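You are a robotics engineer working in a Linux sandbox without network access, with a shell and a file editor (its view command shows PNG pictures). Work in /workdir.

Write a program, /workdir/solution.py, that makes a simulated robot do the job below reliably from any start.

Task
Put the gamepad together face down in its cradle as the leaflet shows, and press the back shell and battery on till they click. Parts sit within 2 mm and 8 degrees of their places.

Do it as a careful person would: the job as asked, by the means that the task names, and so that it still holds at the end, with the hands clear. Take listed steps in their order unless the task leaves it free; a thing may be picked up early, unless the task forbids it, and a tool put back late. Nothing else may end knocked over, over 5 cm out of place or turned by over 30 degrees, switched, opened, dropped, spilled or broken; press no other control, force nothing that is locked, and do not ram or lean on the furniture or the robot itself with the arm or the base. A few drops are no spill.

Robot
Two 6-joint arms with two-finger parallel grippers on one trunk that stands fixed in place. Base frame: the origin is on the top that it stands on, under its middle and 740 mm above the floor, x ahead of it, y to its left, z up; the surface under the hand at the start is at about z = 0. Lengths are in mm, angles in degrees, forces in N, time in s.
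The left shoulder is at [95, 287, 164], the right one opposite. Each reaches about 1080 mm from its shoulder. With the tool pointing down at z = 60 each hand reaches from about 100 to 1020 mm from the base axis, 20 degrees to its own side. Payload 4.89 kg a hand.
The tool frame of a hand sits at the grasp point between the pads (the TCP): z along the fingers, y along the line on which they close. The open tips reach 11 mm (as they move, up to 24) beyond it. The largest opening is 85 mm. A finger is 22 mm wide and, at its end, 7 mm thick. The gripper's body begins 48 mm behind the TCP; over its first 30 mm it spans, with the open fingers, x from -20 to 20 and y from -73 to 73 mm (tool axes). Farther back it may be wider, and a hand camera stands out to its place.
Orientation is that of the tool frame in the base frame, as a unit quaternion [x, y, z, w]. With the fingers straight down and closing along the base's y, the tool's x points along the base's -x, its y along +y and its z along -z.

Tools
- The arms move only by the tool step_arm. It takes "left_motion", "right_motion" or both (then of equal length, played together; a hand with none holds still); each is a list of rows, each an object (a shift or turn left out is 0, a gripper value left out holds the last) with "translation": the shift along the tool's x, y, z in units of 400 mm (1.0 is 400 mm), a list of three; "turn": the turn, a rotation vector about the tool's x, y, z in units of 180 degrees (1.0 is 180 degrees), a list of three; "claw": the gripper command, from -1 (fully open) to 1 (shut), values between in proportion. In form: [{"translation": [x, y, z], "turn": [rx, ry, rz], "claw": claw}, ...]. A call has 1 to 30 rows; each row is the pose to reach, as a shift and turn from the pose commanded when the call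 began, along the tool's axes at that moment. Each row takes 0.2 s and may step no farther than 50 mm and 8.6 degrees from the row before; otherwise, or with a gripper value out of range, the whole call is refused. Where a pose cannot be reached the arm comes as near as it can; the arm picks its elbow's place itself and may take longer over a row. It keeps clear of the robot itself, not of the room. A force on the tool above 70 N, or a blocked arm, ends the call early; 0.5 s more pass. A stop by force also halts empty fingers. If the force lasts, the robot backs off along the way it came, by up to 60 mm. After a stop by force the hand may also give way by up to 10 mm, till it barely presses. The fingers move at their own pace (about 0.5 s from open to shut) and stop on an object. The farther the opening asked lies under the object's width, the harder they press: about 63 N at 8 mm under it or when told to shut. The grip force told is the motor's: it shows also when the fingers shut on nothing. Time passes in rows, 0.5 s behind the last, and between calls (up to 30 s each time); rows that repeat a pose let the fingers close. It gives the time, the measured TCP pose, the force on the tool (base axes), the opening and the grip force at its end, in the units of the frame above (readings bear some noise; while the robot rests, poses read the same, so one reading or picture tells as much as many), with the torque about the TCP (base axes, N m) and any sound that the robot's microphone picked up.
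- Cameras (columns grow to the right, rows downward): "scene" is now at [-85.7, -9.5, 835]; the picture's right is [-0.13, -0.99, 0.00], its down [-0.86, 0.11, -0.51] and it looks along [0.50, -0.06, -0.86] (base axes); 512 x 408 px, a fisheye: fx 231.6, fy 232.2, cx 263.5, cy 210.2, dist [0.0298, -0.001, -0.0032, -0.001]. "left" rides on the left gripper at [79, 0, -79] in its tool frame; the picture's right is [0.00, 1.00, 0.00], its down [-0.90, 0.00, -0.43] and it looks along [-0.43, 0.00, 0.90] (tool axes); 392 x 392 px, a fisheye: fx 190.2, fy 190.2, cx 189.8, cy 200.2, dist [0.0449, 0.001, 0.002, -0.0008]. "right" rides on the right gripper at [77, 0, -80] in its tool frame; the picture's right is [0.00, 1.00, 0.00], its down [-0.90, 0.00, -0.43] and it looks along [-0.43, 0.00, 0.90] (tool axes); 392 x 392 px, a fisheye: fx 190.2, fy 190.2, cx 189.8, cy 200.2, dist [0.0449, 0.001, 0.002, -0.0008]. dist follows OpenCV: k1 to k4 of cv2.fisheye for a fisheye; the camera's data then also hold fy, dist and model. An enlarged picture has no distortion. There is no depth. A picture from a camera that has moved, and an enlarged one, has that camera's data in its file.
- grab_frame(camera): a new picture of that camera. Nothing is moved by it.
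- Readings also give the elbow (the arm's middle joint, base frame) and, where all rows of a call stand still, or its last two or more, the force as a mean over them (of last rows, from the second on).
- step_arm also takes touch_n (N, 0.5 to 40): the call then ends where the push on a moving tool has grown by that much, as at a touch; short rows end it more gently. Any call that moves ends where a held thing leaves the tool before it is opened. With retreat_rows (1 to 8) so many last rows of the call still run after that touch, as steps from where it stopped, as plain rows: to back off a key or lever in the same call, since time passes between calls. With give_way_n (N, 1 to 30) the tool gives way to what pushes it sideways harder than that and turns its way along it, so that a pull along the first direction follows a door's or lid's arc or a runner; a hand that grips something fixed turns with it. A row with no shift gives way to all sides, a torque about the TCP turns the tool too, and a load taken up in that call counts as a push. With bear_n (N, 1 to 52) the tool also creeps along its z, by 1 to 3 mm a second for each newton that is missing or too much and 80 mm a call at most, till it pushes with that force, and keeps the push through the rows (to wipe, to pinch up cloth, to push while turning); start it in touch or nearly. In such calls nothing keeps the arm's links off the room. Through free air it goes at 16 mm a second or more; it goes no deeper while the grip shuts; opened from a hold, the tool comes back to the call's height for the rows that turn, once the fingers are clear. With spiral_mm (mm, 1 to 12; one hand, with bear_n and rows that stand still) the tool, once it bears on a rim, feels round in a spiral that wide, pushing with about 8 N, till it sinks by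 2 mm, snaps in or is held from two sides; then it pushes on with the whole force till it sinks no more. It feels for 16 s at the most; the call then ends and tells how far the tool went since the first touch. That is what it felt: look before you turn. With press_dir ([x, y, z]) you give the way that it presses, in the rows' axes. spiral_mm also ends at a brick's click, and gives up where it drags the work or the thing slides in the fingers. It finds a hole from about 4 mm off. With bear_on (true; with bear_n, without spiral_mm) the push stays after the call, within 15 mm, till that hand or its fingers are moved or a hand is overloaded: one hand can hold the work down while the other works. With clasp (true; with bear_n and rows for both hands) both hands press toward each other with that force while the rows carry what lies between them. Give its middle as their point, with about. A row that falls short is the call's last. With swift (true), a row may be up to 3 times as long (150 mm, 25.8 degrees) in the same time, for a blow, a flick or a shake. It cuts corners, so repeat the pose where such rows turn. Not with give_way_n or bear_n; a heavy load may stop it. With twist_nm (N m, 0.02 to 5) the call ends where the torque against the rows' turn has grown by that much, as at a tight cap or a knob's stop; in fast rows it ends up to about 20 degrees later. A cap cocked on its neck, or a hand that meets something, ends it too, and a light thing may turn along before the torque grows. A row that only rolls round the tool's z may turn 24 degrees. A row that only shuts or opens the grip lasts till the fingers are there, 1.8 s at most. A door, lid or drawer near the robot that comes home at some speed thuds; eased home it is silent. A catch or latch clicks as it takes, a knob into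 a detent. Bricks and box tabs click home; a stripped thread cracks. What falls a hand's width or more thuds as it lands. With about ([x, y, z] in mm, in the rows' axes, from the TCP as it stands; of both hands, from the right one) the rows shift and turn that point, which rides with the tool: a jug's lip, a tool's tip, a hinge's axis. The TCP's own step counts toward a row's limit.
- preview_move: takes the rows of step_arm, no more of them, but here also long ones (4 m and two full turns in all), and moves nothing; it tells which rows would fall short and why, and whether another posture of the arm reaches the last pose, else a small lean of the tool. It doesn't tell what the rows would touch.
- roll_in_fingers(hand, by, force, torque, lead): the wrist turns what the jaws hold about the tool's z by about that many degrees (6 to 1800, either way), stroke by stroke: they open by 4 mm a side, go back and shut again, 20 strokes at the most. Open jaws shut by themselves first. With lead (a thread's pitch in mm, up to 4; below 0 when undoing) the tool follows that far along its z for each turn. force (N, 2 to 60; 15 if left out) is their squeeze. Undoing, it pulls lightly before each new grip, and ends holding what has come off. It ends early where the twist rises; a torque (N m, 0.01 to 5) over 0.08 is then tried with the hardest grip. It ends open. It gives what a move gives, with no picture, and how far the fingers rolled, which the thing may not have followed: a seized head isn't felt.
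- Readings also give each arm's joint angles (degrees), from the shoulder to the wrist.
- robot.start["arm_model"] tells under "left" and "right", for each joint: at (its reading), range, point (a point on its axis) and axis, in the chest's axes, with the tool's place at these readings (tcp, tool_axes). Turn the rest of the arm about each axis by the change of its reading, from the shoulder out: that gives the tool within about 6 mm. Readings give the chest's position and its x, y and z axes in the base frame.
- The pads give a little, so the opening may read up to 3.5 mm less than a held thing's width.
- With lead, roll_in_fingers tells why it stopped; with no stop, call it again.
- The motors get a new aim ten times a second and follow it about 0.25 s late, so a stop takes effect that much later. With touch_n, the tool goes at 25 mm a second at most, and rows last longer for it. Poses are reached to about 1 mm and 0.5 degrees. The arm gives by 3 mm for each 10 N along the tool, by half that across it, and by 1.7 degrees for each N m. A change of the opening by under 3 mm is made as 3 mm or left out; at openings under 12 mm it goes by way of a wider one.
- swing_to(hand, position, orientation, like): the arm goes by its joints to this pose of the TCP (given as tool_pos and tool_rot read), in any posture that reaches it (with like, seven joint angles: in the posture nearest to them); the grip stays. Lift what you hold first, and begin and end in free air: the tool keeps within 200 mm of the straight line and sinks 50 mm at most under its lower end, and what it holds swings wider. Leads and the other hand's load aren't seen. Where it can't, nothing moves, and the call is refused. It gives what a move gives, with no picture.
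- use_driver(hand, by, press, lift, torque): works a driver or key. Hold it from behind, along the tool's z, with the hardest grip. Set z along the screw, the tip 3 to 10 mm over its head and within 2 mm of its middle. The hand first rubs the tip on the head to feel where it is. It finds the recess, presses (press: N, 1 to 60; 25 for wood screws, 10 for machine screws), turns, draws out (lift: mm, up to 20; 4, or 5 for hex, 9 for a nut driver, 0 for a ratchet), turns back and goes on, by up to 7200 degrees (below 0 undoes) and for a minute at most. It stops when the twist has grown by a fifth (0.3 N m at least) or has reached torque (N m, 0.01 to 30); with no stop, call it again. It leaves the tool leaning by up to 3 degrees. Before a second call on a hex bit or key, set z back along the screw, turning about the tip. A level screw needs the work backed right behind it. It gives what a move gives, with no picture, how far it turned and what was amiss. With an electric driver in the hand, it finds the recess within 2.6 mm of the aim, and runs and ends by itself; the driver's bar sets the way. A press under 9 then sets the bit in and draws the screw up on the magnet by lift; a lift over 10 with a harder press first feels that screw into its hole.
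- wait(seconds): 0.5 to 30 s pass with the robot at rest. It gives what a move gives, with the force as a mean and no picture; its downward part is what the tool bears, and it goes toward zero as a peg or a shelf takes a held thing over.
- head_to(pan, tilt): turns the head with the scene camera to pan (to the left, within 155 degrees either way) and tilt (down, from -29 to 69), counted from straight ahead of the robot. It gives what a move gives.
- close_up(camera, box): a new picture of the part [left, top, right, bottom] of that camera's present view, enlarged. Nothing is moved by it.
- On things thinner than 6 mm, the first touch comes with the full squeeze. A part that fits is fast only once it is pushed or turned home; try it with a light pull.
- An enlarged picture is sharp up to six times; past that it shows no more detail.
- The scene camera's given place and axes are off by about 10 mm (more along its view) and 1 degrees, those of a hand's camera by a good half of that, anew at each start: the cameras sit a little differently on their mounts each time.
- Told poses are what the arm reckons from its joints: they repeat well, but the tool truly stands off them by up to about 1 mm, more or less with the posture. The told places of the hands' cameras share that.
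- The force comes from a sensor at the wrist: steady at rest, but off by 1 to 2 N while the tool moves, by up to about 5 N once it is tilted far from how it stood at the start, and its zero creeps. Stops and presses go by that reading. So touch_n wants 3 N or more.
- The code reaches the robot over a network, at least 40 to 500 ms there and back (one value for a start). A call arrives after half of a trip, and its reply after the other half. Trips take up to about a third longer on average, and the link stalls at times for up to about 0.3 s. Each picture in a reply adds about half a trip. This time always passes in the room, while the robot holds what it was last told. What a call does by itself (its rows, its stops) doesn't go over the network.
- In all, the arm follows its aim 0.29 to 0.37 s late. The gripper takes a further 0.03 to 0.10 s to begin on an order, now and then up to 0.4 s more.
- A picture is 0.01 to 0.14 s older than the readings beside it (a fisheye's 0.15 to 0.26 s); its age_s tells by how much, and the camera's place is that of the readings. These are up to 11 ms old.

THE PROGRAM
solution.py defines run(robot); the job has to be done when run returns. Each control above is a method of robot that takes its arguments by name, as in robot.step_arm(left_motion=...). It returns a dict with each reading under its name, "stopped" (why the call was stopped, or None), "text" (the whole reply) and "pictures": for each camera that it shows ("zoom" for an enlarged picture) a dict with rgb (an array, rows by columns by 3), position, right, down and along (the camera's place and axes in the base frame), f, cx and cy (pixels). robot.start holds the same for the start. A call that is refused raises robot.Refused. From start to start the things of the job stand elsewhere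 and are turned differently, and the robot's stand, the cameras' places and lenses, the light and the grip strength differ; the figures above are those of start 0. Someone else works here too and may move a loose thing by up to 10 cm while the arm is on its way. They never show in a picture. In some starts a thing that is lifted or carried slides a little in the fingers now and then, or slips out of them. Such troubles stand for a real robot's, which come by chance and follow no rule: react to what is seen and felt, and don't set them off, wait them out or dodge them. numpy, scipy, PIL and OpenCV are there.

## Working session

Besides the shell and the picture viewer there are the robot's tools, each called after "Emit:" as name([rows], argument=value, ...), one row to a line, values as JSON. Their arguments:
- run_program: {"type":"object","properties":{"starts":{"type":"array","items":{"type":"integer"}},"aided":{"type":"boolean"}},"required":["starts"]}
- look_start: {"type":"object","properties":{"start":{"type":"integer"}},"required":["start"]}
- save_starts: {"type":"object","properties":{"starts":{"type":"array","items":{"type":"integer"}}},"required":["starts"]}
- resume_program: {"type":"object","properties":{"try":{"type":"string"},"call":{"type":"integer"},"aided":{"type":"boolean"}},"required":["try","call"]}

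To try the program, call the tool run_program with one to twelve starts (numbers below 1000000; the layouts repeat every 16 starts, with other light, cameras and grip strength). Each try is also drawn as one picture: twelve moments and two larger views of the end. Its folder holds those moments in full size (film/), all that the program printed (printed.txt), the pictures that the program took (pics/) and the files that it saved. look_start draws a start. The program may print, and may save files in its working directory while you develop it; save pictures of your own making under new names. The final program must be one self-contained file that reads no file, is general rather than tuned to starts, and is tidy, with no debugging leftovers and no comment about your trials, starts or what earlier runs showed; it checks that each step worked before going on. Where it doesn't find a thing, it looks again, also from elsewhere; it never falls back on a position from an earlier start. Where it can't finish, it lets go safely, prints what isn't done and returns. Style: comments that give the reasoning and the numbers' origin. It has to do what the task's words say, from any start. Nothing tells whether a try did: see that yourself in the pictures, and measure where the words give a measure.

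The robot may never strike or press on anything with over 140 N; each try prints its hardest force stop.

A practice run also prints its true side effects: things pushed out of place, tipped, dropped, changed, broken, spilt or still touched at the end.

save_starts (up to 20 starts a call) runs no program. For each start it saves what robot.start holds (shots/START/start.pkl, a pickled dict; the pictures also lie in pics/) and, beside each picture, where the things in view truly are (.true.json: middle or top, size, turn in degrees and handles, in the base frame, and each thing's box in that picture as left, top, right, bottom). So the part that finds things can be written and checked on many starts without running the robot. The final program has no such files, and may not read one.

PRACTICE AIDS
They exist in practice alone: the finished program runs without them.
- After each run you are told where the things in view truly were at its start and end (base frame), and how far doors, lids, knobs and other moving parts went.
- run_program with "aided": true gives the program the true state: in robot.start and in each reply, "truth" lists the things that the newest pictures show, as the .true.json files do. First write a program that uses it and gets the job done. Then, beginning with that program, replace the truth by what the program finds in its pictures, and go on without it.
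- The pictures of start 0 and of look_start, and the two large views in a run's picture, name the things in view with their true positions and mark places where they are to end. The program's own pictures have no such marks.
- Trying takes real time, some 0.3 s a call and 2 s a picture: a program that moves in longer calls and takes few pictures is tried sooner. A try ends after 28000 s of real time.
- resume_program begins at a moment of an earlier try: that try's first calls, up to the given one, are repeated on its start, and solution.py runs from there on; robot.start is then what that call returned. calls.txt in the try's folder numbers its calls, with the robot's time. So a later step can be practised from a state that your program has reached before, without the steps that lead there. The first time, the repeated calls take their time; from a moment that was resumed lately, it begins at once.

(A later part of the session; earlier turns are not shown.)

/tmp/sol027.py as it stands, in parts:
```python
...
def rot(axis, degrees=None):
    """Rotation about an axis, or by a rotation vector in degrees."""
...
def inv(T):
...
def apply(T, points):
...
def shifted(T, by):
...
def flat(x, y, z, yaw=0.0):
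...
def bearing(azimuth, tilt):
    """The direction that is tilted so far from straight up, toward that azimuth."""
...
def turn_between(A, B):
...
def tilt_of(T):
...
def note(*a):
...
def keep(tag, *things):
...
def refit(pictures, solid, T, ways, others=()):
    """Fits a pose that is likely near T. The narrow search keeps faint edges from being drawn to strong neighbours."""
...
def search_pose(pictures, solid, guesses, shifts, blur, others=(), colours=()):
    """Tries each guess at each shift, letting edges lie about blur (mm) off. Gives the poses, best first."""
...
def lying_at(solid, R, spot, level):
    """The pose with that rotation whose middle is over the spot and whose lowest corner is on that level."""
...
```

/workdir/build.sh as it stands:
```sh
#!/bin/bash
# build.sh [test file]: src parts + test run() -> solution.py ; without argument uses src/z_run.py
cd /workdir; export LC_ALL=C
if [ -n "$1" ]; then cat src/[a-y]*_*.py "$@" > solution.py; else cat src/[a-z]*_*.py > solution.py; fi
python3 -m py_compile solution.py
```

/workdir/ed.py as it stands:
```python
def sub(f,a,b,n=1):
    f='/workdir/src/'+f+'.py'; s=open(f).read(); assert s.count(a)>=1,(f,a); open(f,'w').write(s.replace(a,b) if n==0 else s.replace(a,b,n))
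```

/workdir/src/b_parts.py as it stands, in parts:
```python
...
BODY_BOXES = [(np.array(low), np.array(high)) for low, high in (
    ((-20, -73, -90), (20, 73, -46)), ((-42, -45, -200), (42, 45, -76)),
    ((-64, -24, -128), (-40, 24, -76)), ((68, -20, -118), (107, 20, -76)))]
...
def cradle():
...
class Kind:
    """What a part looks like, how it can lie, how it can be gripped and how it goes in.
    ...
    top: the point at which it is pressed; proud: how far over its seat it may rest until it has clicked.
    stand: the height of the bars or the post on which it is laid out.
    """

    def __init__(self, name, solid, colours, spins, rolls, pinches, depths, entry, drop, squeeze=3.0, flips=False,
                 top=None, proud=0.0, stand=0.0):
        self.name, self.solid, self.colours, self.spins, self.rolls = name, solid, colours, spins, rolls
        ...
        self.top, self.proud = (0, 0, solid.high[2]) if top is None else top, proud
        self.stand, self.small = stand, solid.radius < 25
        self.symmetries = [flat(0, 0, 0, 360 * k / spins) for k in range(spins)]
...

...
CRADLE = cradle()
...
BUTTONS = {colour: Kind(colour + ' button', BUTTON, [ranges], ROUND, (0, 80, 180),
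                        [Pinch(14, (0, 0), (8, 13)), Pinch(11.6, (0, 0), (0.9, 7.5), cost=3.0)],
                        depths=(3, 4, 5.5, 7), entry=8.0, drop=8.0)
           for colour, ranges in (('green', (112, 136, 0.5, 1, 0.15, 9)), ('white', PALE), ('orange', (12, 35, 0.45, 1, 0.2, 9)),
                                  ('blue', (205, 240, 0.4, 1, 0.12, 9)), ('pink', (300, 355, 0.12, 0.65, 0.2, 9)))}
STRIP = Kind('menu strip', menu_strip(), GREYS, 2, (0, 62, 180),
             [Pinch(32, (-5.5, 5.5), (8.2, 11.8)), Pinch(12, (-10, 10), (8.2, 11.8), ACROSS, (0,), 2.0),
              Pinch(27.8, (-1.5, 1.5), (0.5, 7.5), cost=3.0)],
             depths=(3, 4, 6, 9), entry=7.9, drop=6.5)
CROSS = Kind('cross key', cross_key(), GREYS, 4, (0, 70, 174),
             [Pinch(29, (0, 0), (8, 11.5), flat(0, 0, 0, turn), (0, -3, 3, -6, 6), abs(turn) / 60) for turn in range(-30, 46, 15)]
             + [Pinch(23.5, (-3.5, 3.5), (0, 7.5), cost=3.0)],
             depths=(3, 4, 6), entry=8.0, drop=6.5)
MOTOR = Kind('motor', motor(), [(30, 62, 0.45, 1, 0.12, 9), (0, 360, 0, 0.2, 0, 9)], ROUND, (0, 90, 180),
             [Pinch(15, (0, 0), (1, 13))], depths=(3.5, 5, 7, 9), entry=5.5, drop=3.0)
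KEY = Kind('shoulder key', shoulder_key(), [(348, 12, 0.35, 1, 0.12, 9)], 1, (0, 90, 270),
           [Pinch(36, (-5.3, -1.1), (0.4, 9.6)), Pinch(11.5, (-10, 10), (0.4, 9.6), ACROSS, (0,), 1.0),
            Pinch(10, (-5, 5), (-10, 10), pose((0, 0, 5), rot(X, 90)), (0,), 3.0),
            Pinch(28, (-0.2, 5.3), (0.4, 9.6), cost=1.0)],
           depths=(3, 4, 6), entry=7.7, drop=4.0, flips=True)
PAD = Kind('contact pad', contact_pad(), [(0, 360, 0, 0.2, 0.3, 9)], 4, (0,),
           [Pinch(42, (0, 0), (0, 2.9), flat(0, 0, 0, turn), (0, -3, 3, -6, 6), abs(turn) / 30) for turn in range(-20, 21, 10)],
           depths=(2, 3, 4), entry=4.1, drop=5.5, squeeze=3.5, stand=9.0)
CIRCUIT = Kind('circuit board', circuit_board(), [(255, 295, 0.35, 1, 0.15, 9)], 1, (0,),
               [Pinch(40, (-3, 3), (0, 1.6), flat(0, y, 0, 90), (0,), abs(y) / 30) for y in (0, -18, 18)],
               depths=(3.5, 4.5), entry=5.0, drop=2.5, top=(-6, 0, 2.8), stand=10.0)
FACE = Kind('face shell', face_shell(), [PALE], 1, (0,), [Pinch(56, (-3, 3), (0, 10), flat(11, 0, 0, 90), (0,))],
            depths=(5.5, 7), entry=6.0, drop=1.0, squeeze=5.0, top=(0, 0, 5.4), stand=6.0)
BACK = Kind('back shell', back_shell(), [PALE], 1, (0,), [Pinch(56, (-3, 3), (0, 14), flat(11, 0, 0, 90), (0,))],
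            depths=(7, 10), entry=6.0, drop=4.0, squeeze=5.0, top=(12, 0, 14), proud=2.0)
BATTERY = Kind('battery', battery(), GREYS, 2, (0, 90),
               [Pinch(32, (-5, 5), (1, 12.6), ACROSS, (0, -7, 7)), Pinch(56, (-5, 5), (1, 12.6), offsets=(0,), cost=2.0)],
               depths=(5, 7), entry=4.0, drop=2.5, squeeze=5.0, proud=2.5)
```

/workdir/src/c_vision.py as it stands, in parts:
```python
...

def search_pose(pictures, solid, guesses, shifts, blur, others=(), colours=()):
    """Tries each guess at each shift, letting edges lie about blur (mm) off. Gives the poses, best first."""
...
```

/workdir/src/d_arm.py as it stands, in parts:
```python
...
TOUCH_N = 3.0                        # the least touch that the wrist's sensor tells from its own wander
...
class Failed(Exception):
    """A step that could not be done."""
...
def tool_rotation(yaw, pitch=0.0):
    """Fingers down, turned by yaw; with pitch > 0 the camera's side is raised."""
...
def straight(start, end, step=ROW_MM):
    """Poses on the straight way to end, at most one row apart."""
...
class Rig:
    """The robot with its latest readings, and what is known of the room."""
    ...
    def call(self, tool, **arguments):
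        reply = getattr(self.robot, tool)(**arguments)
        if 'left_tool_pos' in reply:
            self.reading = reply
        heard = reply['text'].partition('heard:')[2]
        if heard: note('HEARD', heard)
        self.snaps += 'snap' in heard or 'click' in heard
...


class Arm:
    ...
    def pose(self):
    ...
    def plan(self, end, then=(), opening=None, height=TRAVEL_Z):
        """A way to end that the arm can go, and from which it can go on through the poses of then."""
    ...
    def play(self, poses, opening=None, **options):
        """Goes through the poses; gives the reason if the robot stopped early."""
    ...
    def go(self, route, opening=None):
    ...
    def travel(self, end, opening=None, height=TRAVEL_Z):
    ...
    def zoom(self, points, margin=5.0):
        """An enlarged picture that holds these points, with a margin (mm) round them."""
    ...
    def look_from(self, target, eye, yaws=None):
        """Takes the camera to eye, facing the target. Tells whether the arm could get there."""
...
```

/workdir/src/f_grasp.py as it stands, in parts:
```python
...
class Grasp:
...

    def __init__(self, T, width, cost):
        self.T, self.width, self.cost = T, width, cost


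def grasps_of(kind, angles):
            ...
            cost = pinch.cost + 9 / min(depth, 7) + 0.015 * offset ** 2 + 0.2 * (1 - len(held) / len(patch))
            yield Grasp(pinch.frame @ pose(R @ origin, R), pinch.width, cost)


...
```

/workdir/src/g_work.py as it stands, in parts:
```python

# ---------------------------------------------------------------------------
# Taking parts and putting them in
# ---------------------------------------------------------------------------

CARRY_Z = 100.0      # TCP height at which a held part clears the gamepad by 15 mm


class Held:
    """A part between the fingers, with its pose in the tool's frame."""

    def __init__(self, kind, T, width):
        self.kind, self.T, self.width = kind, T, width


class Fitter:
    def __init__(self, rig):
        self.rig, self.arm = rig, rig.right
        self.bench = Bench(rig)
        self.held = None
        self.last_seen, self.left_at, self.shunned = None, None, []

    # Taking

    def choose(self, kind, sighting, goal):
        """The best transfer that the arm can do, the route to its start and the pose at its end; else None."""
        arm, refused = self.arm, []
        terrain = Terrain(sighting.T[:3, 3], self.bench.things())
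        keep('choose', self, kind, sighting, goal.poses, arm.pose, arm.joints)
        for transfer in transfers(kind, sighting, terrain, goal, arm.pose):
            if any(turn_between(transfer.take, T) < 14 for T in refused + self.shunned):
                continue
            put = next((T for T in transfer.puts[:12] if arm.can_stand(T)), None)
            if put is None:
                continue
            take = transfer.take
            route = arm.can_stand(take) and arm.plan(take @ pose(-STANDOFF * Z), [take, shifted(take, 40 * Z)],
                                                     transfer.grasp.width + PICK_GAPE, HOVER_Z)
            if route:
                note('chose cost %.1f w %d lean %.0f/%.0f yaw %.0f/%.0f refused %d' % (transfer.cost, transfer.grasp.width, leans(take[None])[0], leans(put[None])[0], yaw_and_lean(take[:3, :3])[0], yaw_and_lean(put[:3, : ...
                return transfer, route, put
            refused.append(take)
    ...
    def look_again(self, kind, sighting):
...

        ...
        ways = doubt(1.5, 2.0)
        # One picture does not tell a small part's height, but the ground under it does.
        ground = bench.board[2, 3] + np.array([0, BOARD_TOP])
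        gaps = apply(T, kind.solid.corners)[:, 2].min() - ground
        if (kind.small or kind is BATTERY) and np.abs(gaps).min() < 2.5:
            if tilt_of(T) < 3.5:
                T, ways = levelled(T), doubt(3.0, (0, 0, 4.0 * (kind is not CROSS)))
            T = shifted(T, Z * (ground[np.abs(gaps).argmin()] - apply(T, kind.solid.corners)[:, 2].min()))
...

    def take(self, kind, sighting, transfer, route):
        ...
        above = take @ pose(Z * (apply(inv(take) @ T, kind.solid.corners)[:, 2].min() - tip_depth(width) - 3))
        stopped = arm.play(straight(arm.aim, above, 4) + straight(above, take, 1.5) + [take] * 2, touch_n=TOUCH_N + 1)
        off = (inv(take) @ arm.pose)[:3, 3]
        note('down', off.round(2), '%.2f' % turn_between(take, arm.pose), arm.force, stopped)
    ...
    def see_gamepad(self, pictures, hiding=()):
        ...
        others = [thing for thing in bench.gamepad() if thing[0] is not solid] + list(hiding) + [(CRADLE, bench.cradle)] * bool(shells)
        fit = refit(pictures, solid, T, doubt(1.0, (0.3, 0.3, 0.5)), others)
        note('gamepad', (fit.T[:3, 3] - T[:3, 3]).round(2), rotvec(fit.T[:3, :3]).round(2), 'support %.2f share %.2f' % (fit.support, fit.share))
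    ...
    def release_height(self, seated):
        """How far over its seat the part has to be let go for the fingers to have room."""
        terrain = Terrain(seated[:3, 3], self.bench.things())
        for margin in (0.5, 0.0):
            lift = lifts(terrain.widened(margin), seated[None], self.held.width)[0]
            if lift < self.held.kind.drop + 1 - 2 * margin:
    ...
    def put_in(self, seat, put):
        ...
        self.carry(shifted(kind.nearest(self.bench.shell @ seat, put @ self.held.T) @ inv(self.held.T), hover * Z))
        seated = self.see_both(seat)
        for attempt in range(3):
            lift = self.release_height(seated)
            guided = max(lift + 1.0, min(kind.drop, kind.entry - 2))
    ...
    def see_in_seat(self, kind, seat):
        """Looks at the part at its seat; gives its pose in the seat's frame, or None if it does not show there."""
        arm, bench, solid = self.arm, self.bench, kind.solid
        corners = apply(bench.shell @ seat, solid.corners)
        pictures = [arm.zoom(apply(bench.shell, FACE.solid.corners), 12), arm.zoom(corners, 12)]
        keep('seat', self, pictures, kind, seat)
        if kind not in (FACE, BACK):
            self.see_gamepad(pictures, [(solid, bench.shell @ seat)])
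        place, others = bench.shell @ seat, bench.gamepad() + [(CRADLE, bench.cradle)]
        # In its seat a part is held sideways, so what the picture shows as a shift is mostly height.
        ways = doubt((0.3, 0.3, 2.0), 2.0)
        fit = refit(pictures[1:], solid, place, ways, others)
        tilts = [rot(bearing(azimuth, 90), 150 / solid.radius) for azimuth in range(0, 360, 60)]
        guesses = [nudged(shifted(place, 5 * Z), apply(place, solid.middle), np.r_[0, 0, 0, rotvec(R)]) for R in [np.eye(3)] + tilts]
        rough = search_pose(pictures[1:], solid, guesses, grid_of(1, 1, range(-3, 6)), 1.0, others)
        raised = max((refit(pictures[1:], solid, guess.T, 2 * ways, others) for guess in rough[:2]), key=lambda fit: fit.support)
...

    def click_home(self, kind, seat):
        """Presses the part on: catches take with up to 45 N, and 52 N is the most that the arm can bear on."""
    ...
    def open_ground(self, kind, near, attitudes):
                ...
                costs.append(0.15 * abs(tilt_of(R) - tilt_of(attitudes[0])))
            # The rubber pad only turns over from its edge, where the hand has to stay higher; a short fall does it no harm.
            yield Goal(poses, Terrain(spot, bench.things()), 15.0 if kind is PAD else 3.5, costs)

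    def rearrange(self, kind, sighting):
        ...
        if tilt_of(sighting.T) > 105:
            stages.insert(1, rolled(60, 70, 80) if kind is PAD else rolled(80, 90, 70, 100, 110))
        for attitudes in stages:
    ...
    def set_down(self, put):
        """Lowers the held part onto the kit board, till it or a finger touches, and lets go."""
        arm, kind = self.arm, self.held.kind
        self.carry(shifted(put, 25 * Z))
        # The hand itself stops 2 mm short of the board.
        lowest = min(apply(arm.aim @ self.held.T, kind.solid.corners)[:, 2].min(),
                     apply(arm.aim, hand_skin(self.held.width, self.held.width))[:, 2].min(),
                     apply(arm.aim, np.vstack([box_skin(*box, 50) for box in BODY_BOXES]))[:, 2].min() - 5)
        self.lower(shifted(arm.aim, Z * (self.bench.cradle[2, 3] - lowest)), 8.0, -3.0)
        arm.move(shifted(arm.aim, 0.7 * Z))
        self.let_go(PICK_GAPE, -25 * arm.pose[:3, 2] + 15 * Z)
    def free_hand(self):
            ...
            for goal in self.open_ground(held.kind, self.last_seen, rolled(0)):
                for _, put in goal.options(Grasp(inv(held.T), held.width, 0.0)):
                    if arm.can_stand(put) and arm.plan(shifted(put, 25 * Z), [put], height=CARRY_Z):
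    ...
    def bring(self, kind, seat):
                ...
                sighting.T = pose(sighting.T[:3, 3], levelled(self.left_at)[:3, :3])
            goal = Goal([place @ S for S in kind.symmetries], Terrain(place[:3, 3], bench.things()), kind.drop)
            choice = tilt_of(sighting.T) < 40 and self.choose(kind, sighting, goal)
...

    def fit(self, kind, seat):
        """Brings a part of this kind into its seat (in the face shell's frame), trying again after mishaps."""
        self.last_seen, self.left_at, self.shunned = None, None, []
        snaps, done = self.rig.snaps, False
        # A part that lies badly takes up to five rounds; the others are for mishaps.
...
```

```bash
cd /workdir && grep -B4 -A2 '70 N' runs/031_start0/log.txt | cut -c1-200; grep -B2 -A1 '70 N' runs/031_start9/log.txt | cut -c1-140; cat > t25.py <<'EOF'
from t24 import *
for spot in ([350,150,10],[215,150,10]):
    spot=np.array(spot,float)
    T=lying_at(PAD.solid,rot(X,180),np.array([330,100,0.]),10)
    s=Sighting(T,np.zeros((0,3)))
    poses=[lying_at(PAD.solid,rot(Z,yaw)@R,spot,10) for R in rolled(60,70,80) for yaw in range(0,360,30)]
    tr=transfers(PAD,s,Terrain(T[:3,3],things),Goal(poses,Terrain(spot,things),15.),present)
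    print(len(tr))
    for t in tr[:3]: print(t.cost,leans(t.take[None]),leans(t.puts[0][None]),tilt_of(t.puts[0]@inv(t.grasp.T)),apply(inv(t.grasp.T),PAD.solid.middle))
EOF
python t25.py
```

```text
[  68] again [ 0.26 -0.05 -0.22] turn 0.7 tilt 0.2 support 0.72 share 0.87 in 0.91
[  70] down [-0.08  0.09 -0.14] 0.29 [-0.3 -0.1  0.4] None
[  72] closed 38.1 6.4 [-0.6  0.1  0.5]
[  85] begin [ 0.    0.   -0.47] [0. 0. 0.] [-0.1  0.   0. ]
[  89] STOP stopped in row 14 (right hand): the force on the tool passed its limit at 70 N (the readings are from after the stop); the commanded pose is now the m [364.3, -84.4, 33.7] y-179.9 t179.8
[  89] lower to -3.0: [-0.2   0.4   1.33] [-0.7  0.  -0.4] stopped in row 14 (right hand): the force on the tool passed
[ 101] examine contact pad [364. -84.  14.] -> [364.34, -84.74, 10.05] y0.1 t0.3 support 0.51 inside 0.94 score 0.87
[ 109] again [ 0.12  0.16 -0.45] turn 0.1 tilt 0.0 support 0.65 share 0.81 in 0.88
[ 111] down [-0.42 -0.44 -0.21] 0.41 [ 0.  -0.2  0.7] None
[ 113] STOP stopped in row 2 (right hand): the force on the tool passed its limit at 70 N (the readings are from after the stop); the comman
[ 113] closed 36.8 0.0 [-0.2  0.4  3.9]
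--
[ 239] again [ 0.15  0.11 -0.  ] turn 0.1 tilt 0.0 support 0.65 share 0.81 in 0.86
[ 242] down [ 0.13  0.16 -0.01] 0.40 [ 0.3 -0.1  0.5] None
[ 243] STOP stopped in row 1 (right hand): the force on the tool passed its limit at 70 N (the readings are from after the stop); the comman
[ 243] closed 36.8 0.4 [-0.5 -0.1  4.4]
0
0
```

```bash
cd /workdir
cat > /tmp/e.py <<'EOF'
import sys; sys.path.insert(0,'/workdir')
from ed import sub
sub('b_parts','''    stand: the height of the bars or the post on which it is laid out.
''','''    stand: the height of the bars or the post on which it is laid out.
    berth: how much more room the fingers keep while they hold it.
''')
sub('b_parts',"top=None, proud=0.0, stand=0.0):","top=None, proud=0.0, stand=0.0, berth=0.0):")
sub('b_parts',"self.stand, self.small = stand, solid.radius < 25","self.stand, self.berth, self.small = stand, berth, solid.radius < 25")
sub('b_parts',"depths=(2, 3, 4), entry=4.1, drop=5.5, squeeze=3.5, stand=9.0)","depths=(2, 3.3, 4), entry=4.1, drop=7.2, squeeze=3.5, stand=9.0, berth=1.5)")
sub('b_parts',"PAD = Kind(","# A squeezed rubber pad jumps when a finger knocks against something, hence its berth.\nPAD = Kind(")
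sub('b_parts',"depths=(3.5, 4.5), entry=5.0","depths=(0.7, 3.5, 4.5), entry=5.0")
sub('f_grasp','''    def __init__(self, T, width, cost):
        self.T, self.width, self.cost = T, width, cost
''','''    def __init__(self, T, width, depth=0.0, cost=0.0):
        self.T, self.width, self.depth, self.cost = T, width, depth, cost
''')
sub('f_grasp',"pinch.width, cost)","pinch.width, depth, cost)")
sub('g_work',"held.width, 0.0)","held.width)",0)
sub('d_arm','''        reply = getattr(self.robot, tool)(**arguments)
''','''        try:
            reply = getattr(self.robot, tool)(**arguments)
        except self.robot.Refused as refusal:
            raise Failed('%s was refused: %s' % (tool, refusal)) from refusal
''')
sub('g_work','''        # One picture does not tell a small part's height, but the ground under it does.
''','''        # One picture does not tell a part's height, but the ground under it does.
''')
sub('g_work','''        if (kind.small or kind is BATTERY) and np.abs(gaps).min() < 2.5:
            if tilt_of(T) < 3.5:
''','''        if np.abs(gaps).min() < 2.5:
            if tilt_of(T) < min(3.5, 90 / kind.solid.radius):
''')
sub('g_work','''        stopped = arm.play(straight(arm.aim, above, 4) + straight(above, take, 1.5) + [take] * 2, touch_n=TOUCH_N + 1)
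''','''        # A thin part that lies flat offers so little that the finger tips go right down to the ground.
        end = shifted(take, -2.5 * Z * (transfer.grasp.depth < 2.5))
        stopped = arm.play(straight(arm.aim, above, 4) + straight(above, end, 1.5) + [end] * 2, touch_n=TOUCH_N + 1)
''')
sub('g_work','''        terrain = Terrain(seated[:3, 3], self.bench.things())
        for margin''','''        terrain = self.ground(self.held.kind, seated[:3, 3])
        for margin''')
sub('g_work','''    # Taking

''','''    def ground(self, kind, point):
        """What the fingers have to stay above round this point, while they hold a part of this kind."""
        return Terrain(point, self.bench.things()).widened(0, kind.berth)

    # Taking

''')
sub('g_work','''            # The rubber pad only turns over from its edge, where the hand has to stay higher; a short fall does it no harm.
            yield Goal(poses, Terrain(spot, bench.things()), 15.0 if kind is PAD else 3.5, costs)
''','''            yield Goal(poses, self.ground(kind, spot), 3.5 + kind.berth, costs)
''')
sub('g_work',"rolled(60, 70, 80) if kind is PAD else rolled(80","rolled(80")
sub('g_work',"Terrain(place[:3, 3], bench.things()), kind.drop)","self.ground(kind, place[:3, 3]), kind.drop)")
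sub('g_work','''        """Lowers the held part onto the kit board, till it or a finger touches, and lets go."""''','''        """Lowers the held part onto the kit board, till it touches or the hand nearly does, and lets go."""''')
sub('g_work','''        # The hand itself stops 2 mm short of the board.
        lowest = min(apply(arm.aim @ self.held.T, kind.solid.corners)[:, 2].min(),
                     apply(arm.aim, hand_skin(self.held.width, self.held.width))[:, 2].min(),
                     apply(arm.aim, np.vstack([box_skin(*box, 50) for box in BODY_BOXES]))[:, 2].min() - 5)
        self.lower(shifted(arm.aim, Z * (self.bench.cradle[2, 3] - lowest)), 8.0, -3.0)
''','''        lowest = min(apply(arm.aim @ self.held.T, kind.solid.corners)[:, 2].min() + 3,
                     apply(arm.aim, hand_skin(self.held.width, self.held.width))[:, 2].min() - 0.5 - kind.berth)
        self.lower(shifted(arm.aim, Z * (self.bench.cradle[2, 3] - lowest)), 9.0, 0.0)
''')
sub('g_work','''        seated = self.see_both(seat)
        for attempt in range(3):
''','''        taken = self.held.T
        seated = self.see_both(seat)
        if turn_between(taken, self.held.T) > 14:
            raise Failed('the %s has slid too far in the fingers' % kind.name)
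        for attempt in range(3):
''')
sub('g_work','''        """Looks at the part at its seat; gives its pose in the seat's frame, or None if it does not show there."""
        arm, bench, solid = self.arm, self.bench, kind.solid
        corners = apply(bench.shell @ seat, solid.corners)
        pictures = [arm.zoom(apply(bench.shell, FACE.solid.corners), 12), arm.zoom(corners, 12)]
        keep('seat', self, pictures, kind, seat)
        if kind not in (FACE, BACK):
            self.see_gamepad(pictures, [(solid, bench.shell @ seat)])
        place, others = bench.shell @ seat, bench.gamepad() + [(CRADLE, bench.cradle)]
''','''        """Looks at the part that was just put in; gives its pose in the seat's frame, or None if it does not show there."""
        arm, bench, solid = self.arm, self.bench, kind.solid
        corners = apply(bench.shell @ seat, solid.corners)
        pictures = [arm.zoom(apply(bench.shell, FACE.solid.corners), 12), arm.zoom(corners, 12)]
        keep('seat', self, pictures, kind, seat)
        if kind not in (FACE, BACK):
            self.see_gamepad(pictures, [(solid, bench.shell @ seat)])
        return self.off_seat(pictures[1:], kind, seat)

    def off_seat(self, pictures, kind, seat):
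        bench, solid = self.bench, kind.solid
        place = bench.shell @ seat
        others = [(other, T) for other, T in bench.gamepad() if other is not solid] + [(CRADLE, bench.cradle)]
''')
sub('g_work',"refit(pictures[1:], solid,","refit(pictures, solid,",0)
sub('g_work',"search_pose(pictures[1:], solid,","search_pose(pictures, solid,",0)
sub('g_work','''    def click_home(''','''    def strays(self, steps):
        """Those of these parts that lie open to view, and from neither of two sides are seen to sit in their seats."""
        arm, bench = self.arm, self.bench
        terrain = Terrain(bench.shell[:3, 3], bench.gamepad())
        tops = [apply(bench.shell @ seat, kind.top) for kind, seat in steps]
        doubted = [step for step, top in zip(steps, tops) if step[0] is not FACE and terrain.at(top) < top[2] + 1]
        middle, looks = apply(bench.shell, FACE.solid.middle), 0
        for side in (180, 0, 270, 90):
            if doubted and looks < 2 and arm.look_from(middle, middle + 215 * bearing(side, 22)):
                halves = [arm.zoom(apply(bench.shell, FACE.solid.corners[FACE.solid.corners[:, 1] * sign > -20]), 5) for sign in (1, -1)]
                keep('strays', self, halves, doubted)
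                self.see_gamepad(halves)
                offs = [self.off_seat([halves[int(seat[1, 3] < 0)]], kind, seat) for kind, seat in doubted]
                doubted = [step for step, off in zip(doubted, offs) if off is None or not self.sits(step[0], off)]
                looks += 1
                note('STRAYS', [kind.name for kind, _ in doubted])
        return doubted if looks else []

    def click_home(''')
sub('g_work','''    def fit(self, kind, seat):
        """Brings a part of this kind into its seat (in the face shell's frame), trying again after mishaps."""
        self.last_seen, self.left_at, self.shunned = None, None, []
''','''    def fit(self, kind, seat, last_seen=None):
        """Brings a part of this kind into its seat (in the face shell's frame), trying again after mishaps."""
        self.last_seen, self.left_at, self.shunned = last_seen, None, []
        note('=====', kind.name, 't', self.rig.reading['t'])
''')
open('/workdir/src/g_work.py','a').write('''
    def refit_strays(self, steps):
        """Before these parts are covered, sees to it that none has been knocked out of its seat."""
        bench = self.bench
        for kind, seat in self.strays(steps):
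            print('%s: it is no longer seen in its seat' % kind.name)
            bench.fitted = [(solid, T) for solid, T in bench.fitted if T is not seat]
            self.fit(kind, seat, apply(bench.shell @ seat, kind.solid.middle))

    def let_go_safely(self):
        """Sets down what the hand holds: on a free place, else right where it is."""
        try:
            self.free_hand()
        except Failed:
            if self.held:
                arm = self.arm
                arm.play(straight(arm.aim, shifted(arm.aim, -Z * (arm.aim[2, 3] - 15)), 4), touch_n=TOUCH_N)
                self.let_go(PICK_GAPE, 50 * Z)
''')
open('/workdir/src/z_run.py','w').write('''

# ---------------------------------------------------------------------------
# The job
# ---------------------------------------------------------------------------

# The leaflet's steps in their order, each part with its seat in the face shell's frame: the seats are
# the shell's holes, rings, slots and pins. The outer button goes first, as it has the least room.
STEPS = [(FACE, flat(0, 0, 0)),
         (BUTTONS['green'], flat(6, 60.5, -2.6)), (BUTTONS['white'], flat(18, 0, -2.6)),
         (BUTTONS['orange'], flat(18.5, 48, -2.6)), (BUTTONS['blue'], flat(6, 35.5, -2.6)),
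         (BUTTONS['pink'], flat(-6.5, 48, -2.6)),
         (STRIP, flat(-3, 0, -2.5)), (CROSS, flat(6, -48, -2.6)),
         (MOTOR, flat(-26.3, 52.8, 2.5)), (MOTOR, flat(-26.3, -52.8, 2.5)),
         (KEY, flat(37, 39.75, 2.5)), (KEY, flat(37, -39.75, 2.5)),
         (PAD, flat(6, 48, 10.4)), (PAD, flat(6, -48, 10.4)),
         (CIRCUIT, flat(8, 0, 15)), (BACK, flat(0, 0, 10.2)), (BATTERY, flat(12, 0, 24.2))]


def run(robot):
    np.set_printoptions(suppress=True, precision=2); note('start')
    rig, fitter, done = Rig(robot), None, 0
    try:
        # The right arm does all the work, so the left one goes out of its way.
        rig.left.park()
        fitter = Fitter(rig)
        for kind, seat in STEPS:
            if kind in (PAD, CIRCUIT, BACK) and kind is not STEPS[done - 1][0]:
                fitter.refit_strays(STEPS[:done])
            fitter.fit(kind, seat)
            done += 1
        print('The gamepad is put together; the back shell and the battery have clicked.')
    except Failed as trouble:
        print('Stopped: %s. Not done: %s.' % (trouble, ', '.join(kind.name for kind, _ in STEPS[done:])))
    try:
        if fitter:
            fitter.let_go_safely()
        rig.right.travel(pose((300, -200, 250), tool_rotation(0)), 85)
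    except Failed as trouble:
        print('The hand could not withdraw: %s.' % trouble)
    note('END', rig.reading['t'])
''')
EOF
python /tmp/e.py && ./build.sh && sed -n '/def off_seat/,/return off/p' src/g_work.py
```

```text
    def off_seat(self, pictures, kind, seat):
        bench, solid = self.bench, kind.solid
        place = bench.shell @ seat
        others = [(other, T) for other, T in bench.gamepad() if other is not solid] + [(CRADLE, bench.cradle)]
        # In its seat a part is held sideways, so what the picture shows as a shift is mostly height.
        ways = doubt((0.3, 0.3, 2.0), 2.0)
        fit = refit(pictures, solid, place, ways, others)
        tilts = [rot(bearing(azimuth, 90), 150 / solid.radius) for azimuth in range(0, 360, 60)]
        guesses = [nudged(shifted(place, 5 * Z), apply(place, solid.middle), np.r_[0, 0, 0, rotvec(R)]) for R in [np.eye(3)] + tilts]
        rough = search_pose(pictures, solid, guesses, grid_of(1, 1, range(-3, 6)), 1.0, others)
        raised = max((refit(pictures, solid, guess.T, 2 * ways, others) for guess in rough[:2]), key=lambda fit: fit.support)
        if raised.support > fit.support + 0.05:
            fit = raised
        off = inv(place) @ fit.T
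        note('CHECK', kind.name, off[:3, 3].round(2), rotvec(off[:3, :3]).round(1), 'support %.2f share %.2f' % (fit.support, fit.share), 'raised %.2f' % raised.support)
        return off if fit.support > 0.25 else None
```

Emit:
run_program(starts=[0,7,8,9,1,2])

```text
start 0: the program ran to its end; ended at 965 s after 539 calls; force stops 0; side effects: none; picture: runs/032_start0/film.png
truly, at the start (base frame, mm): gamepad face shell middle [390.0, 195.0, 26.0], turned -90.0 degrees; cross key middle [113.0, -76.0, 6.0], turned -121.0 degrees; orange gamepad button middle [143.0, 59.0, 6.0], turned -53.0 degrees; blue gamepad button middle [137.0, 135.0, 6.0], turned 45.0 degrees; menu key strip middle [275.0, 256.0, 16.0], turned 61.0 degrees; shoulder key middle [216.0, 168.0, 15.0], turned 82.0 degrees; shoulder key middle [350.0, 310.0, 6.0], turned -176.0 degrees; small vibration motor middle [258.0, 160.0, 19.0], turned 19.0 degrees; small vibration motor middle [159.0, 98.0, 9.0], turned -62.0 degrees; rubber contact pad middle [228.0, -145.0, 21.0], turned -90.0 degrees; rubber contact pad middle [228.0, -210.0, 21.0], turned -90.0 degrees; gamepad circuit board middle [300.0, -210.0, 23.0], turned -90.0 degrees; gamepad back shell middle [395.0, -210.0, 19.0], turned -90.0 degrees; clip-on battery middle [431.0, -19.0, 17.0], turned -115.0 degrees; gamepad leaflet middle [587.0, -78.0, 133.0], turned -89.0 degrees; fuses case middle [667.0, 342.0, 32.0], turned -92.0 degrees
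truly, at the end (base frame, mm): gamepad face shell middle [255.0, -9.0, 33.0], turned -90.0 degrees; cross key middle [261.0, -57.0, 26.0], turned 0.0 degrees; orange gamepad button middle [273.0, 39.0, 26.0], turned 36.0 degrees; green gamepad button middle [261.0, 51.0, 26.0], turned 91.0 degrees; pink gamepad button middle [247.0, 40.0, 31.0], turned -106.0 degrees; blue gamepad button middle [260.0, 26.0, 26.0], turned 173.0 degrees; white gamepad button middle [273.0, -9.0, 26.0], turned -110.0 degrees; menu key strip middle [251.0, -9.0, 27.0], turned -90.0 degrees; shoulder key middle [291.0, 31.0, 30.0], turned -89.0 degrees; shoulder key middle [292.0, -49.0, 30.0], turned 90.0 degrees; small vibration motor middle [228.0, -63.0, 34.0], turned -40.0 degrees; small vibration motor middle [227.0, 44.0, 34.0], turned -32.0 degrees; rubber contact pad middle [228.0, -145.0, 21.0], turned -90.0 degrees; rubber contact pad middle [228.0, -210.0, 21.0], turned -90.0 degrees; gamepad circuit board middle [300.0, -210.0, 23.0], turned -90.0 degrees; gamepad back shell middle [395.0, -210.0, 19.0], turned -90.0 degrees
pink button: it is no longer seen in its seat
pink button: there is no way to grip the pink button
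pink button: there is no way to grip the pink button
pink button: there is no way to grip the pink button
pink button: there is no way to grip the pink button
pink button: there is no way to grip the pink button
pink button: there is no way to grip the pink button
pink button: there is no way to grip the pink button
pink button: there is no way to grip the pink button
pink button: there is no way to grip the pink button
Stopped: the pink button could not be put in. Not done: contact pad, contact pad, circuit board, back shell, battery.

start 7: the program ran to its end; ended at 1166 s after 730 calls; force stops 1, the hardest at 70 N; side effects: none; picture: runs/032_start7/film.png
truly, at the start (base frame, mm): gamepad face shell middle [390.0, 195.0, 26.0], turned -90.0 degrees; orange gamepad button middle [185.0, 315.0, 6.0], turned 135.0 degrees; menu key strip middle [281.0, 128.0, 16.0], turned 136.0 degrees; small vibration motor middle [326.0, 279.0, 19.0], turned 163.0 degrees; rubber contact pad middle [228.0, -145.0, 21.0], turned -90.0 degrees; rubber contact pad middle [228.0, -210.0, 21.0], turned -90.0 degrees; gamepad circuit board middle [300.0, -210.0, 23.0], turned -90.0 degrees; gamepad back shell middle [395.0, -210.0, 19.0], turned -90.0 degrees; clip-on battery middle [383.0, 42.0, 17.0], turned -25.0 degrees; gamepad leaflet middle [603.0, 12.0, 133.0], turned -85.0 degrees; springs case middle [660.0, 510.0, 32.0], turned -87.0 degrees; gamepad kit board middle [320.0, -10.0, 10.0], turned -90.0 degrees; fuses case middle [667.0, 342.0, 32.0], turned -92.0 degrees; gamepad cradle middle [255.0, -10.0, 20.0], turned -90.0 degrees; duster middle [299.0, 435.0, 23.0], its own corners [[287.0, 523.0, 25.0], [280.0, 437.0, 5.0], [260.0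, 379.0, 10.0], [378.0, 436.0, 6.0]], 19% lying open
truly, at the end (base frame, mm): gamepad face shell middle [256.0, -10.0, 33.0], turned -90.0 degrees; orange gamepad button middle [274.0, 38.0, 26.0], turned -167.0 degrees; white gamepad button middle [273.0, -10.0, 26.0], turned 167.0 degrees; menu key strip middle [253.0, -10.0, 27.0], turned -90.0 degrees; shoulder key middle [292.0, 30.0, 30.0], turned -90.0 degrees; shoulder key middle [293.0, -50.0, 30.0], turned 90.0 degrees; small vibration motor middle [229.0, -62.0, 34.0], turned 116.0 degrees; small vibration motor middle [229.0, 43.0, 34.0], turned 119.0 degrees; rubber contact pad middle [261.0, -58.0, 35.0], turned -90.0 degrees; rubber contact pad middle [262.0, 38.0, 35.0], turned -90.0 degrees; gamepad circuit board middle [262.0, -10.0, 41.0], turned -91.0 degrees; gamepad back shell middle [395.0, -210.0, 19.0], turned -90.0 degrees; clip-on battery middle [383.0, 42.0, 17.0], turned -25.0 degrees; gamepad cradle middle [255.0, -10.0, 20.0], turned -90.0 degrees; gamepad kit board middle [320.0, -10.0, 10.0], turned -90.0 degrees; gamepad leaflet middle [603.0, 12.0, 133.0], turned -85.0 degrees
cross key: as the cross key is turned, the fingers would meet the pins round its seat
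contact pad: the contact pad is not held as meant
contact pad: stopped in row 7 (right hand): the held thing left the tool; the commanded pose is now the measured one
contact pad: there is no way to grip the contact pad
contact pad: there is no way to grip the contact pad
circuit board: stopped in row 7 (right hand): the held thing left the tool; the commanded pose is now the measured one
circuit board: the gamepad does not show in the cradle
Stopped: there is no place to set the circuit board down. Not done: circuit board, back shell, battery.

start 8: the program ran to its end; ended at 1254 s after 920 calls; force stops 0; side effects: none; picture: runs/032_start8/film.png
truly, at the start (base frame, mm): gamepad face shell middle [406.0, 223.0, 26.0], turned 80.0 degrees; cross key middle [141.0, 188.0, 6.0], turned 174.0 degrees; green gamepad button middle [174.0, 353.0, 6.0], turned -88.0 degrees; menu key strip middle [212.0, 173.0, 16.0], turned 160.0 degrees; shoulder key middle [320.0, 354.0, 5.0], turned 151.0 degrees; shoulder key middle [260.0, 271.0, 15.0], turned -112.0 degrees; small vibration motor middle [273.0, 186.0, 19.0], turned 151.0 degrees; small vibration motor middle [163.0, 243.0, 9.0], turned -174.0 degrees; rubber contact pad middle [228.0, -95.0, 21.0], turned -90.0 degrees; rubber contact pad middle [228.0, -160.0, 21.0], turned -90.0 degrees; gamepad circuit board middle [300.0, -160.0, 23.0], turned -90.0 degrees; gamepad back shell middle [417.0, -103.0, 19.0], turned 93.0 degrees; clip-on battery middle [413.0, 90.0, 17.0], turned 97.0 degrees; gamepad leaflet middle [589.0, -22.0, 133.0], turned -87.0 degrees; springs case middle [660.0, 560.0, 32.0], turned -87.0 degrees; fuses case middle [667.0, 392.0, 32.0], turned -92.0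 degrees
truly, at the end (base frame, mm): gamepad face shell middle [255.0, 40.0, 33.0], turned -90.0 degrees; orange gamepad button middle [273.0, 88.0, 26.0], turned 11.0 degrees; blue gamepad button middle [261.0, 75.0, 26.0], turned -32.0 degrees; white gamepad button middle [273.0, 40.0, 26.0], turned 35.0 degrees; menu key strip middle [252.0, 39.0, 27.0], turned -90.0 degrees; shoulder key middle [292.0, 0.0, 30.0], turned -90.0 degrees; shoulder key middle [292.0, 80.0, 30.0], turned -90.0 degrees; small vibration motor middle [229.0, -14.0, 34.0], turned -120.0 degrees; small vibration motor middle [228.0, 92.0, 34.0], turned 57.0 degrees; rubber contact pad middle [261.0, 87.0, 35.0], turned 91.0 degrees; rubber contact pad middle [261.0, -8.0, 35.0], turned 90.0 degrees; gamepad circuit board middle [368.0, 26.0, 20.0], turned -89.0 degrees; gamepad back shell middle [417.0, -103.0, 19.0], turned 93.0 degrees; clip-on battery middle [413.0, 90.0, 17.0], turned 97.0 degrees; gamepad cradle middle [255.0, 40.0, 20.0], turned -90.0 degrees; gamepad kit board middle [320.0, 40.0, 10.0], turned -90.0 degrees
orange button: the orange button is no longer where it was seen
cross key: as the cross key is turned, the fingers would meet the pins round its seat
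circuit board: the right arm fell short of its aim
circuit board: the gamepad does not show in the cradle
circuit board: the circuit board is not held as meant
Stopped: the circuit board is not to be found. Not done: circuit board, back shell, battery.

start 9: the program ran to its end; ended at 1006 s after 636 calls; force stops 0; side effects: none; picture: runs/032_start9/film.png
truly, at the start (base frame, mm): gamepad face shell middle [393.0, 176.0, 26.0], turned 89.0 degrees; cross key middle [91.0, 190.0, 6.0], turned -3.0 degrees; orange gamepad button middle [314.0, 236.0, 16.0], turned -147.0 degrees; green gamepad button middle [138.0, -79.0, 6.0], turned 171.0 degrees; pink gamepad button middle [309.0, 274.0, 16.0], turned -122.0 degrees; blue gamepad button middle [159.0, 52.0, 6.0], turned 101.0 degrees; white gamepad button middle [140.0, 132.0, 6.0], turned -53.0 degrees; menu key strip middle [199.0, 303.0, 6.0], turned 24.0 degrees; shoulder key middle [176.0, 176.0, 5.0], turned 91.0 degrees; shoulder key middle [214.0, 182.0, 15.0], turned -33.0 degrees; small vibration motor middle [136.0, 90.0, 9.0], turned -141.0 degrees; small vibration motor middle [260.0, 303.0, 9.0], turned 7.0 degrees; rubber contact pad middle [228.0, -145.0, 21.0], turned -90.0 degrees; rubber contact pad middle [228.0, -210.0, 21.0], turned -90.0 degrees; gamepad circuit board middle [300.0, -210.0, 23.0], turned -90.0 degrees; gamepad back shell middle [395.0, -210.0, 19.0], turned -90.0 degrees
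truly, at the end (base frame, mm): gamepad face shell middle [255.0, -9.0, 33.0], turned -90.0 degrees; orange gamepad button middle [273.0, 39.0, 26.0], turned 49.0 degrees; pink gamepad button middle [248.0, 39.0, 26.0], turned -137.0 degrees; menu key strip middle [252.0, -9.0, 27.0], turned 90.0 degrees; shoulder key middle [293.0, -49.0, 30.0], turned -89.0 degrees; shoulder key middle [292.0, 31.0, 30.0], turned -90.0 degrees; small vibration motor middle [228.0, 43.0, 34.0], turned -171.0 degrees; small vibration motor middle [230.0, -63.0, 34.0], turned -21.0 degrees; rubber contact pad middle [261.0, -57.0, 35.0], turned 0.0 degrees; rubber contact pad middle [261.0, 38.0, 35.0], turned -90.0 degrees; gamepad circuit board middle [271.0, -35.0, 45.0], turned -90.0 degrees; gamepad back shell middle [395.0, -210.0, 19.0], turned -90.0 degrees; clip-on battery middle [371.0, 26.0, 17.0], turned -147.0 degrees; gamepad cradle middle [255.0, -10.0, 20.0], turned -90.0 degrees; gamepad kit board middle [320.0, -10.0, 10.0], turned -90.0 degrees; gamepad leaflet middle [597.0, -7.0, 133.0], turned -83.0 degrees
circuit board: the gamepad does not show in the cradle
circuit board: the gamepad does not show in the cradle
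circuit board: the gamepad does not show in the cradle
Stopped: there is no place to set the circuit board down. Not done: circuit board, back shell, battery.

start 1: the program ran to its end; ended at 1099 s after 671 calls; force stops 0; side effects: none; picture: runs/032_start1/film.png
truly, at the start (base frame, mm): gamepad face shell middle [390.0, 95.0, 26.0], turned -90.0 degrees; cross key middle [297.0, 201.0, 11.0], turned -65.0 degrees; pink gamepad button middle [268.0, 155.0, 16.0], turned -30.0 degrees; menu key strip middle [180.0, 106.0, 5.0], turned -100.0 degrees; shoulder key middle [350.0, 203.0, 5.0], turned -147.0 degrees; small vibration motor middle [177.0, -166.0, 9.0], turned 79.0 degrees; rubber contact pad middle [228.0, -245.0, 21.0], turned -90.0 degrees; rubber contact pad middle [228.0, -310.0, 21.0], turned -90.0 degrees; gamepad circuit board middle [300.0, -310.0, 23.0], turned -90.0 degrees; gamepad back shell middle [407.0, -300.0, 19.0], turned -91.0 degrees; clip-on battery middle [356.0, -120.0, 17.0], turned -34.0 degrees; gamepad leaflet middle [575.0, -163.0, 133.0], turned -92.0 degrees; fuses case middle [667.0, 242.0, 32.0], turned -92.0 degrees; gamepad kit board middle [320.0, -110.0, 10.0], turned -90.0 degrees; hinges case middle [657.0, -615.0, 32.0], turned -95.0 degrees; springs case middle [660.0, 410.0, 32.0], turned -87.0 degrees
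truly, at the end (base frame, mm): gamepad face shell middle [254.0, -110.0, 33.0], turned -90.0 degrees; cross key middle [261.0, -158.0, 26.0], turned 90.0 degrees; pink gamepad button middle [248.0, -62.0, 26.0], turned 130.0 degrees; white gamepad button middle [272.0, -110.0, 26.0], turned 98.0 degrees; menu key strip middle [251.0, -110.0, 27.0], turned -90.0 degrees; shoulder key middle [292.0, -70.0, 30.0], turned -90.0 degrees; shoulder key middle [292.0, -150.0, 30.0], turned -90.0 degrees; small vibration motor middle [228.0, -57.0, 34.0], turned 122.0 degrees; small vibration motor middle [228.0, -163.0, 34.0], turned -46.0 degrees; rubber contact pad middle [261.0, -158.0, 35.0], turned 0.0 degrees; rubber contact pad middle [261.0, -62.0, 35.0], turned 90.0 degrees; gamepad circuit board middle [368.0, -41.0, 20.0], turned -91.0 degrees; gamepad back shell middle [407.0, -300.0, 19.0], turned -91.0 degrees; clip-on battery middle [356.0, -120.0, 17.0], turned -34.0 degrees; gamepad cradle middle [255.0, -110.0, 20.0], turned -90.0 degrees; gamepad kit board middle [320.0, -110.0, 10.0], turned -90.0 degrees
menu strip: no way for the right arm
contact pad: stopped in row 6 (right hand): the held thing left the tool; the commanded pose is now the measured one
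circuit board: the gamepad does not show in the cradle
circuit board: the gamepad does not show in the cradle
Stopped: stopped in row 6 (right hand): the held thing left the tool; the commanded pose is now the measured one. Not done: circuit board, back shell, battery.

start 2: the program ran to its end; ended at 1228 s after 1483 calls; force stops 0; side effects: none; picture: runs/032_start2/film.png
truly, at the start (base frame, mm): gamepad face shell middle [401.0, 214.0, 26.0], turned -80.0 degrees; green gamepad button middle [177.0, 200.0, 6.0], turned 86.0 degrees; pink gamepad button middle [240.0, 262.0, 16.0], turned -132.0 degrees; blue gamepad button middle [138.0, 31.0, 6.0], turned -74.0 degrees; white gamepad button middle [122.0, 306.0, 7.0], turned 137.0 degrees; menu key strip middle [101.0, 209.0, 6.0], turned 1.0 degrees; shoulder key middle [161.0, 134.0, 5.0], turned -176.0 degrees; shoulder key middle [242.0, 193.0, 15.0], turned 42.0 degrees; small vibration motor middle [283.0, 307.0, 8.0], turned 4.0 degrees; small vibration motor middle [300.0, 154.0, 19.0], turned -108.0 degrees; rubber contact pad middle [228.0, -145.0, 21.0], turned -90.0 degrees; rubber contact pad middle [228.0, -210.0, 21.0], turned -90.0 degrees; gamepad circuit board middle [300.0, -210.0, 23.0], turned -90.0 degrees; gamepad back shell middle [395.0, -210.0, 19.0], turned -90.0 degrees; clip-on battery middle [436.0, -56.0, 17.0], turned 85.0 degrees; gamepad leaflet middle [613.0, -20.0, 133.0], turned -88.0 degrees
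truly, at the end (base frame, mm): gamepad face shell middle [255.0, -10.0, 33.0], turned -90.0 degrees; cross key middle [261.0, -58.0, 26.0], turned -90.0 degrees; orange gamepad button middle [273.0, 39.0, 26.0], turned -121.0 degrees; green gamepad button middle [261.0, 51.0, 26.0], turned 88.0 degrees; pink gamepad button middle [249.0, 38.0, 26.0], turned -146.0 degrees; blue gamepad button middle [261.0, 26.0, 26.0], turned 137.0 degrees; white gamepad button middle [273.0, -10.0, 26.0], turned 79.0 degrees; menu key strip middle [252.0, -10.0, 27.0], turned -90.0 degrees; shoulder key middle [161.0, 134.0, 5.0], turned -176.0 degrees; shoulder key middle [242.0, 193.0, 15.0], turned 42.0 degrees; small vibration motor middle [283.0, 307.0, 8.0], turned 4.0 degrees; small vibration motor middle [228.0, 43.0, 34.0], turned -168.0 degrees; rubber contact pad middle [228.0, -145.0, 21.0], turned -90.0 degrees; rubber contact pad middle [228.0, -210.0, 21.0], turned -90.0 degrees; gamepad circuit board middle [300.0, -210.0, 23.0], turned -90.0 degrees; gamepad back shell middle [395.0, -210.0, 19.0], turned -90.0 degrees
white button: no way for the right arm
white button: no way for the right arm
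white button: no way for the right arm
white button: no way for the right arm
white button: no way for the right arm
white button: no way for the right arm
cross key: as the cross key is turned, the fingers would meet the pins round its seat
Stopped: the motor is not to be found. Not done: motor, shoulder key, shoulder key, contact pad, contact pad, circuit board, back shell, battery.
```

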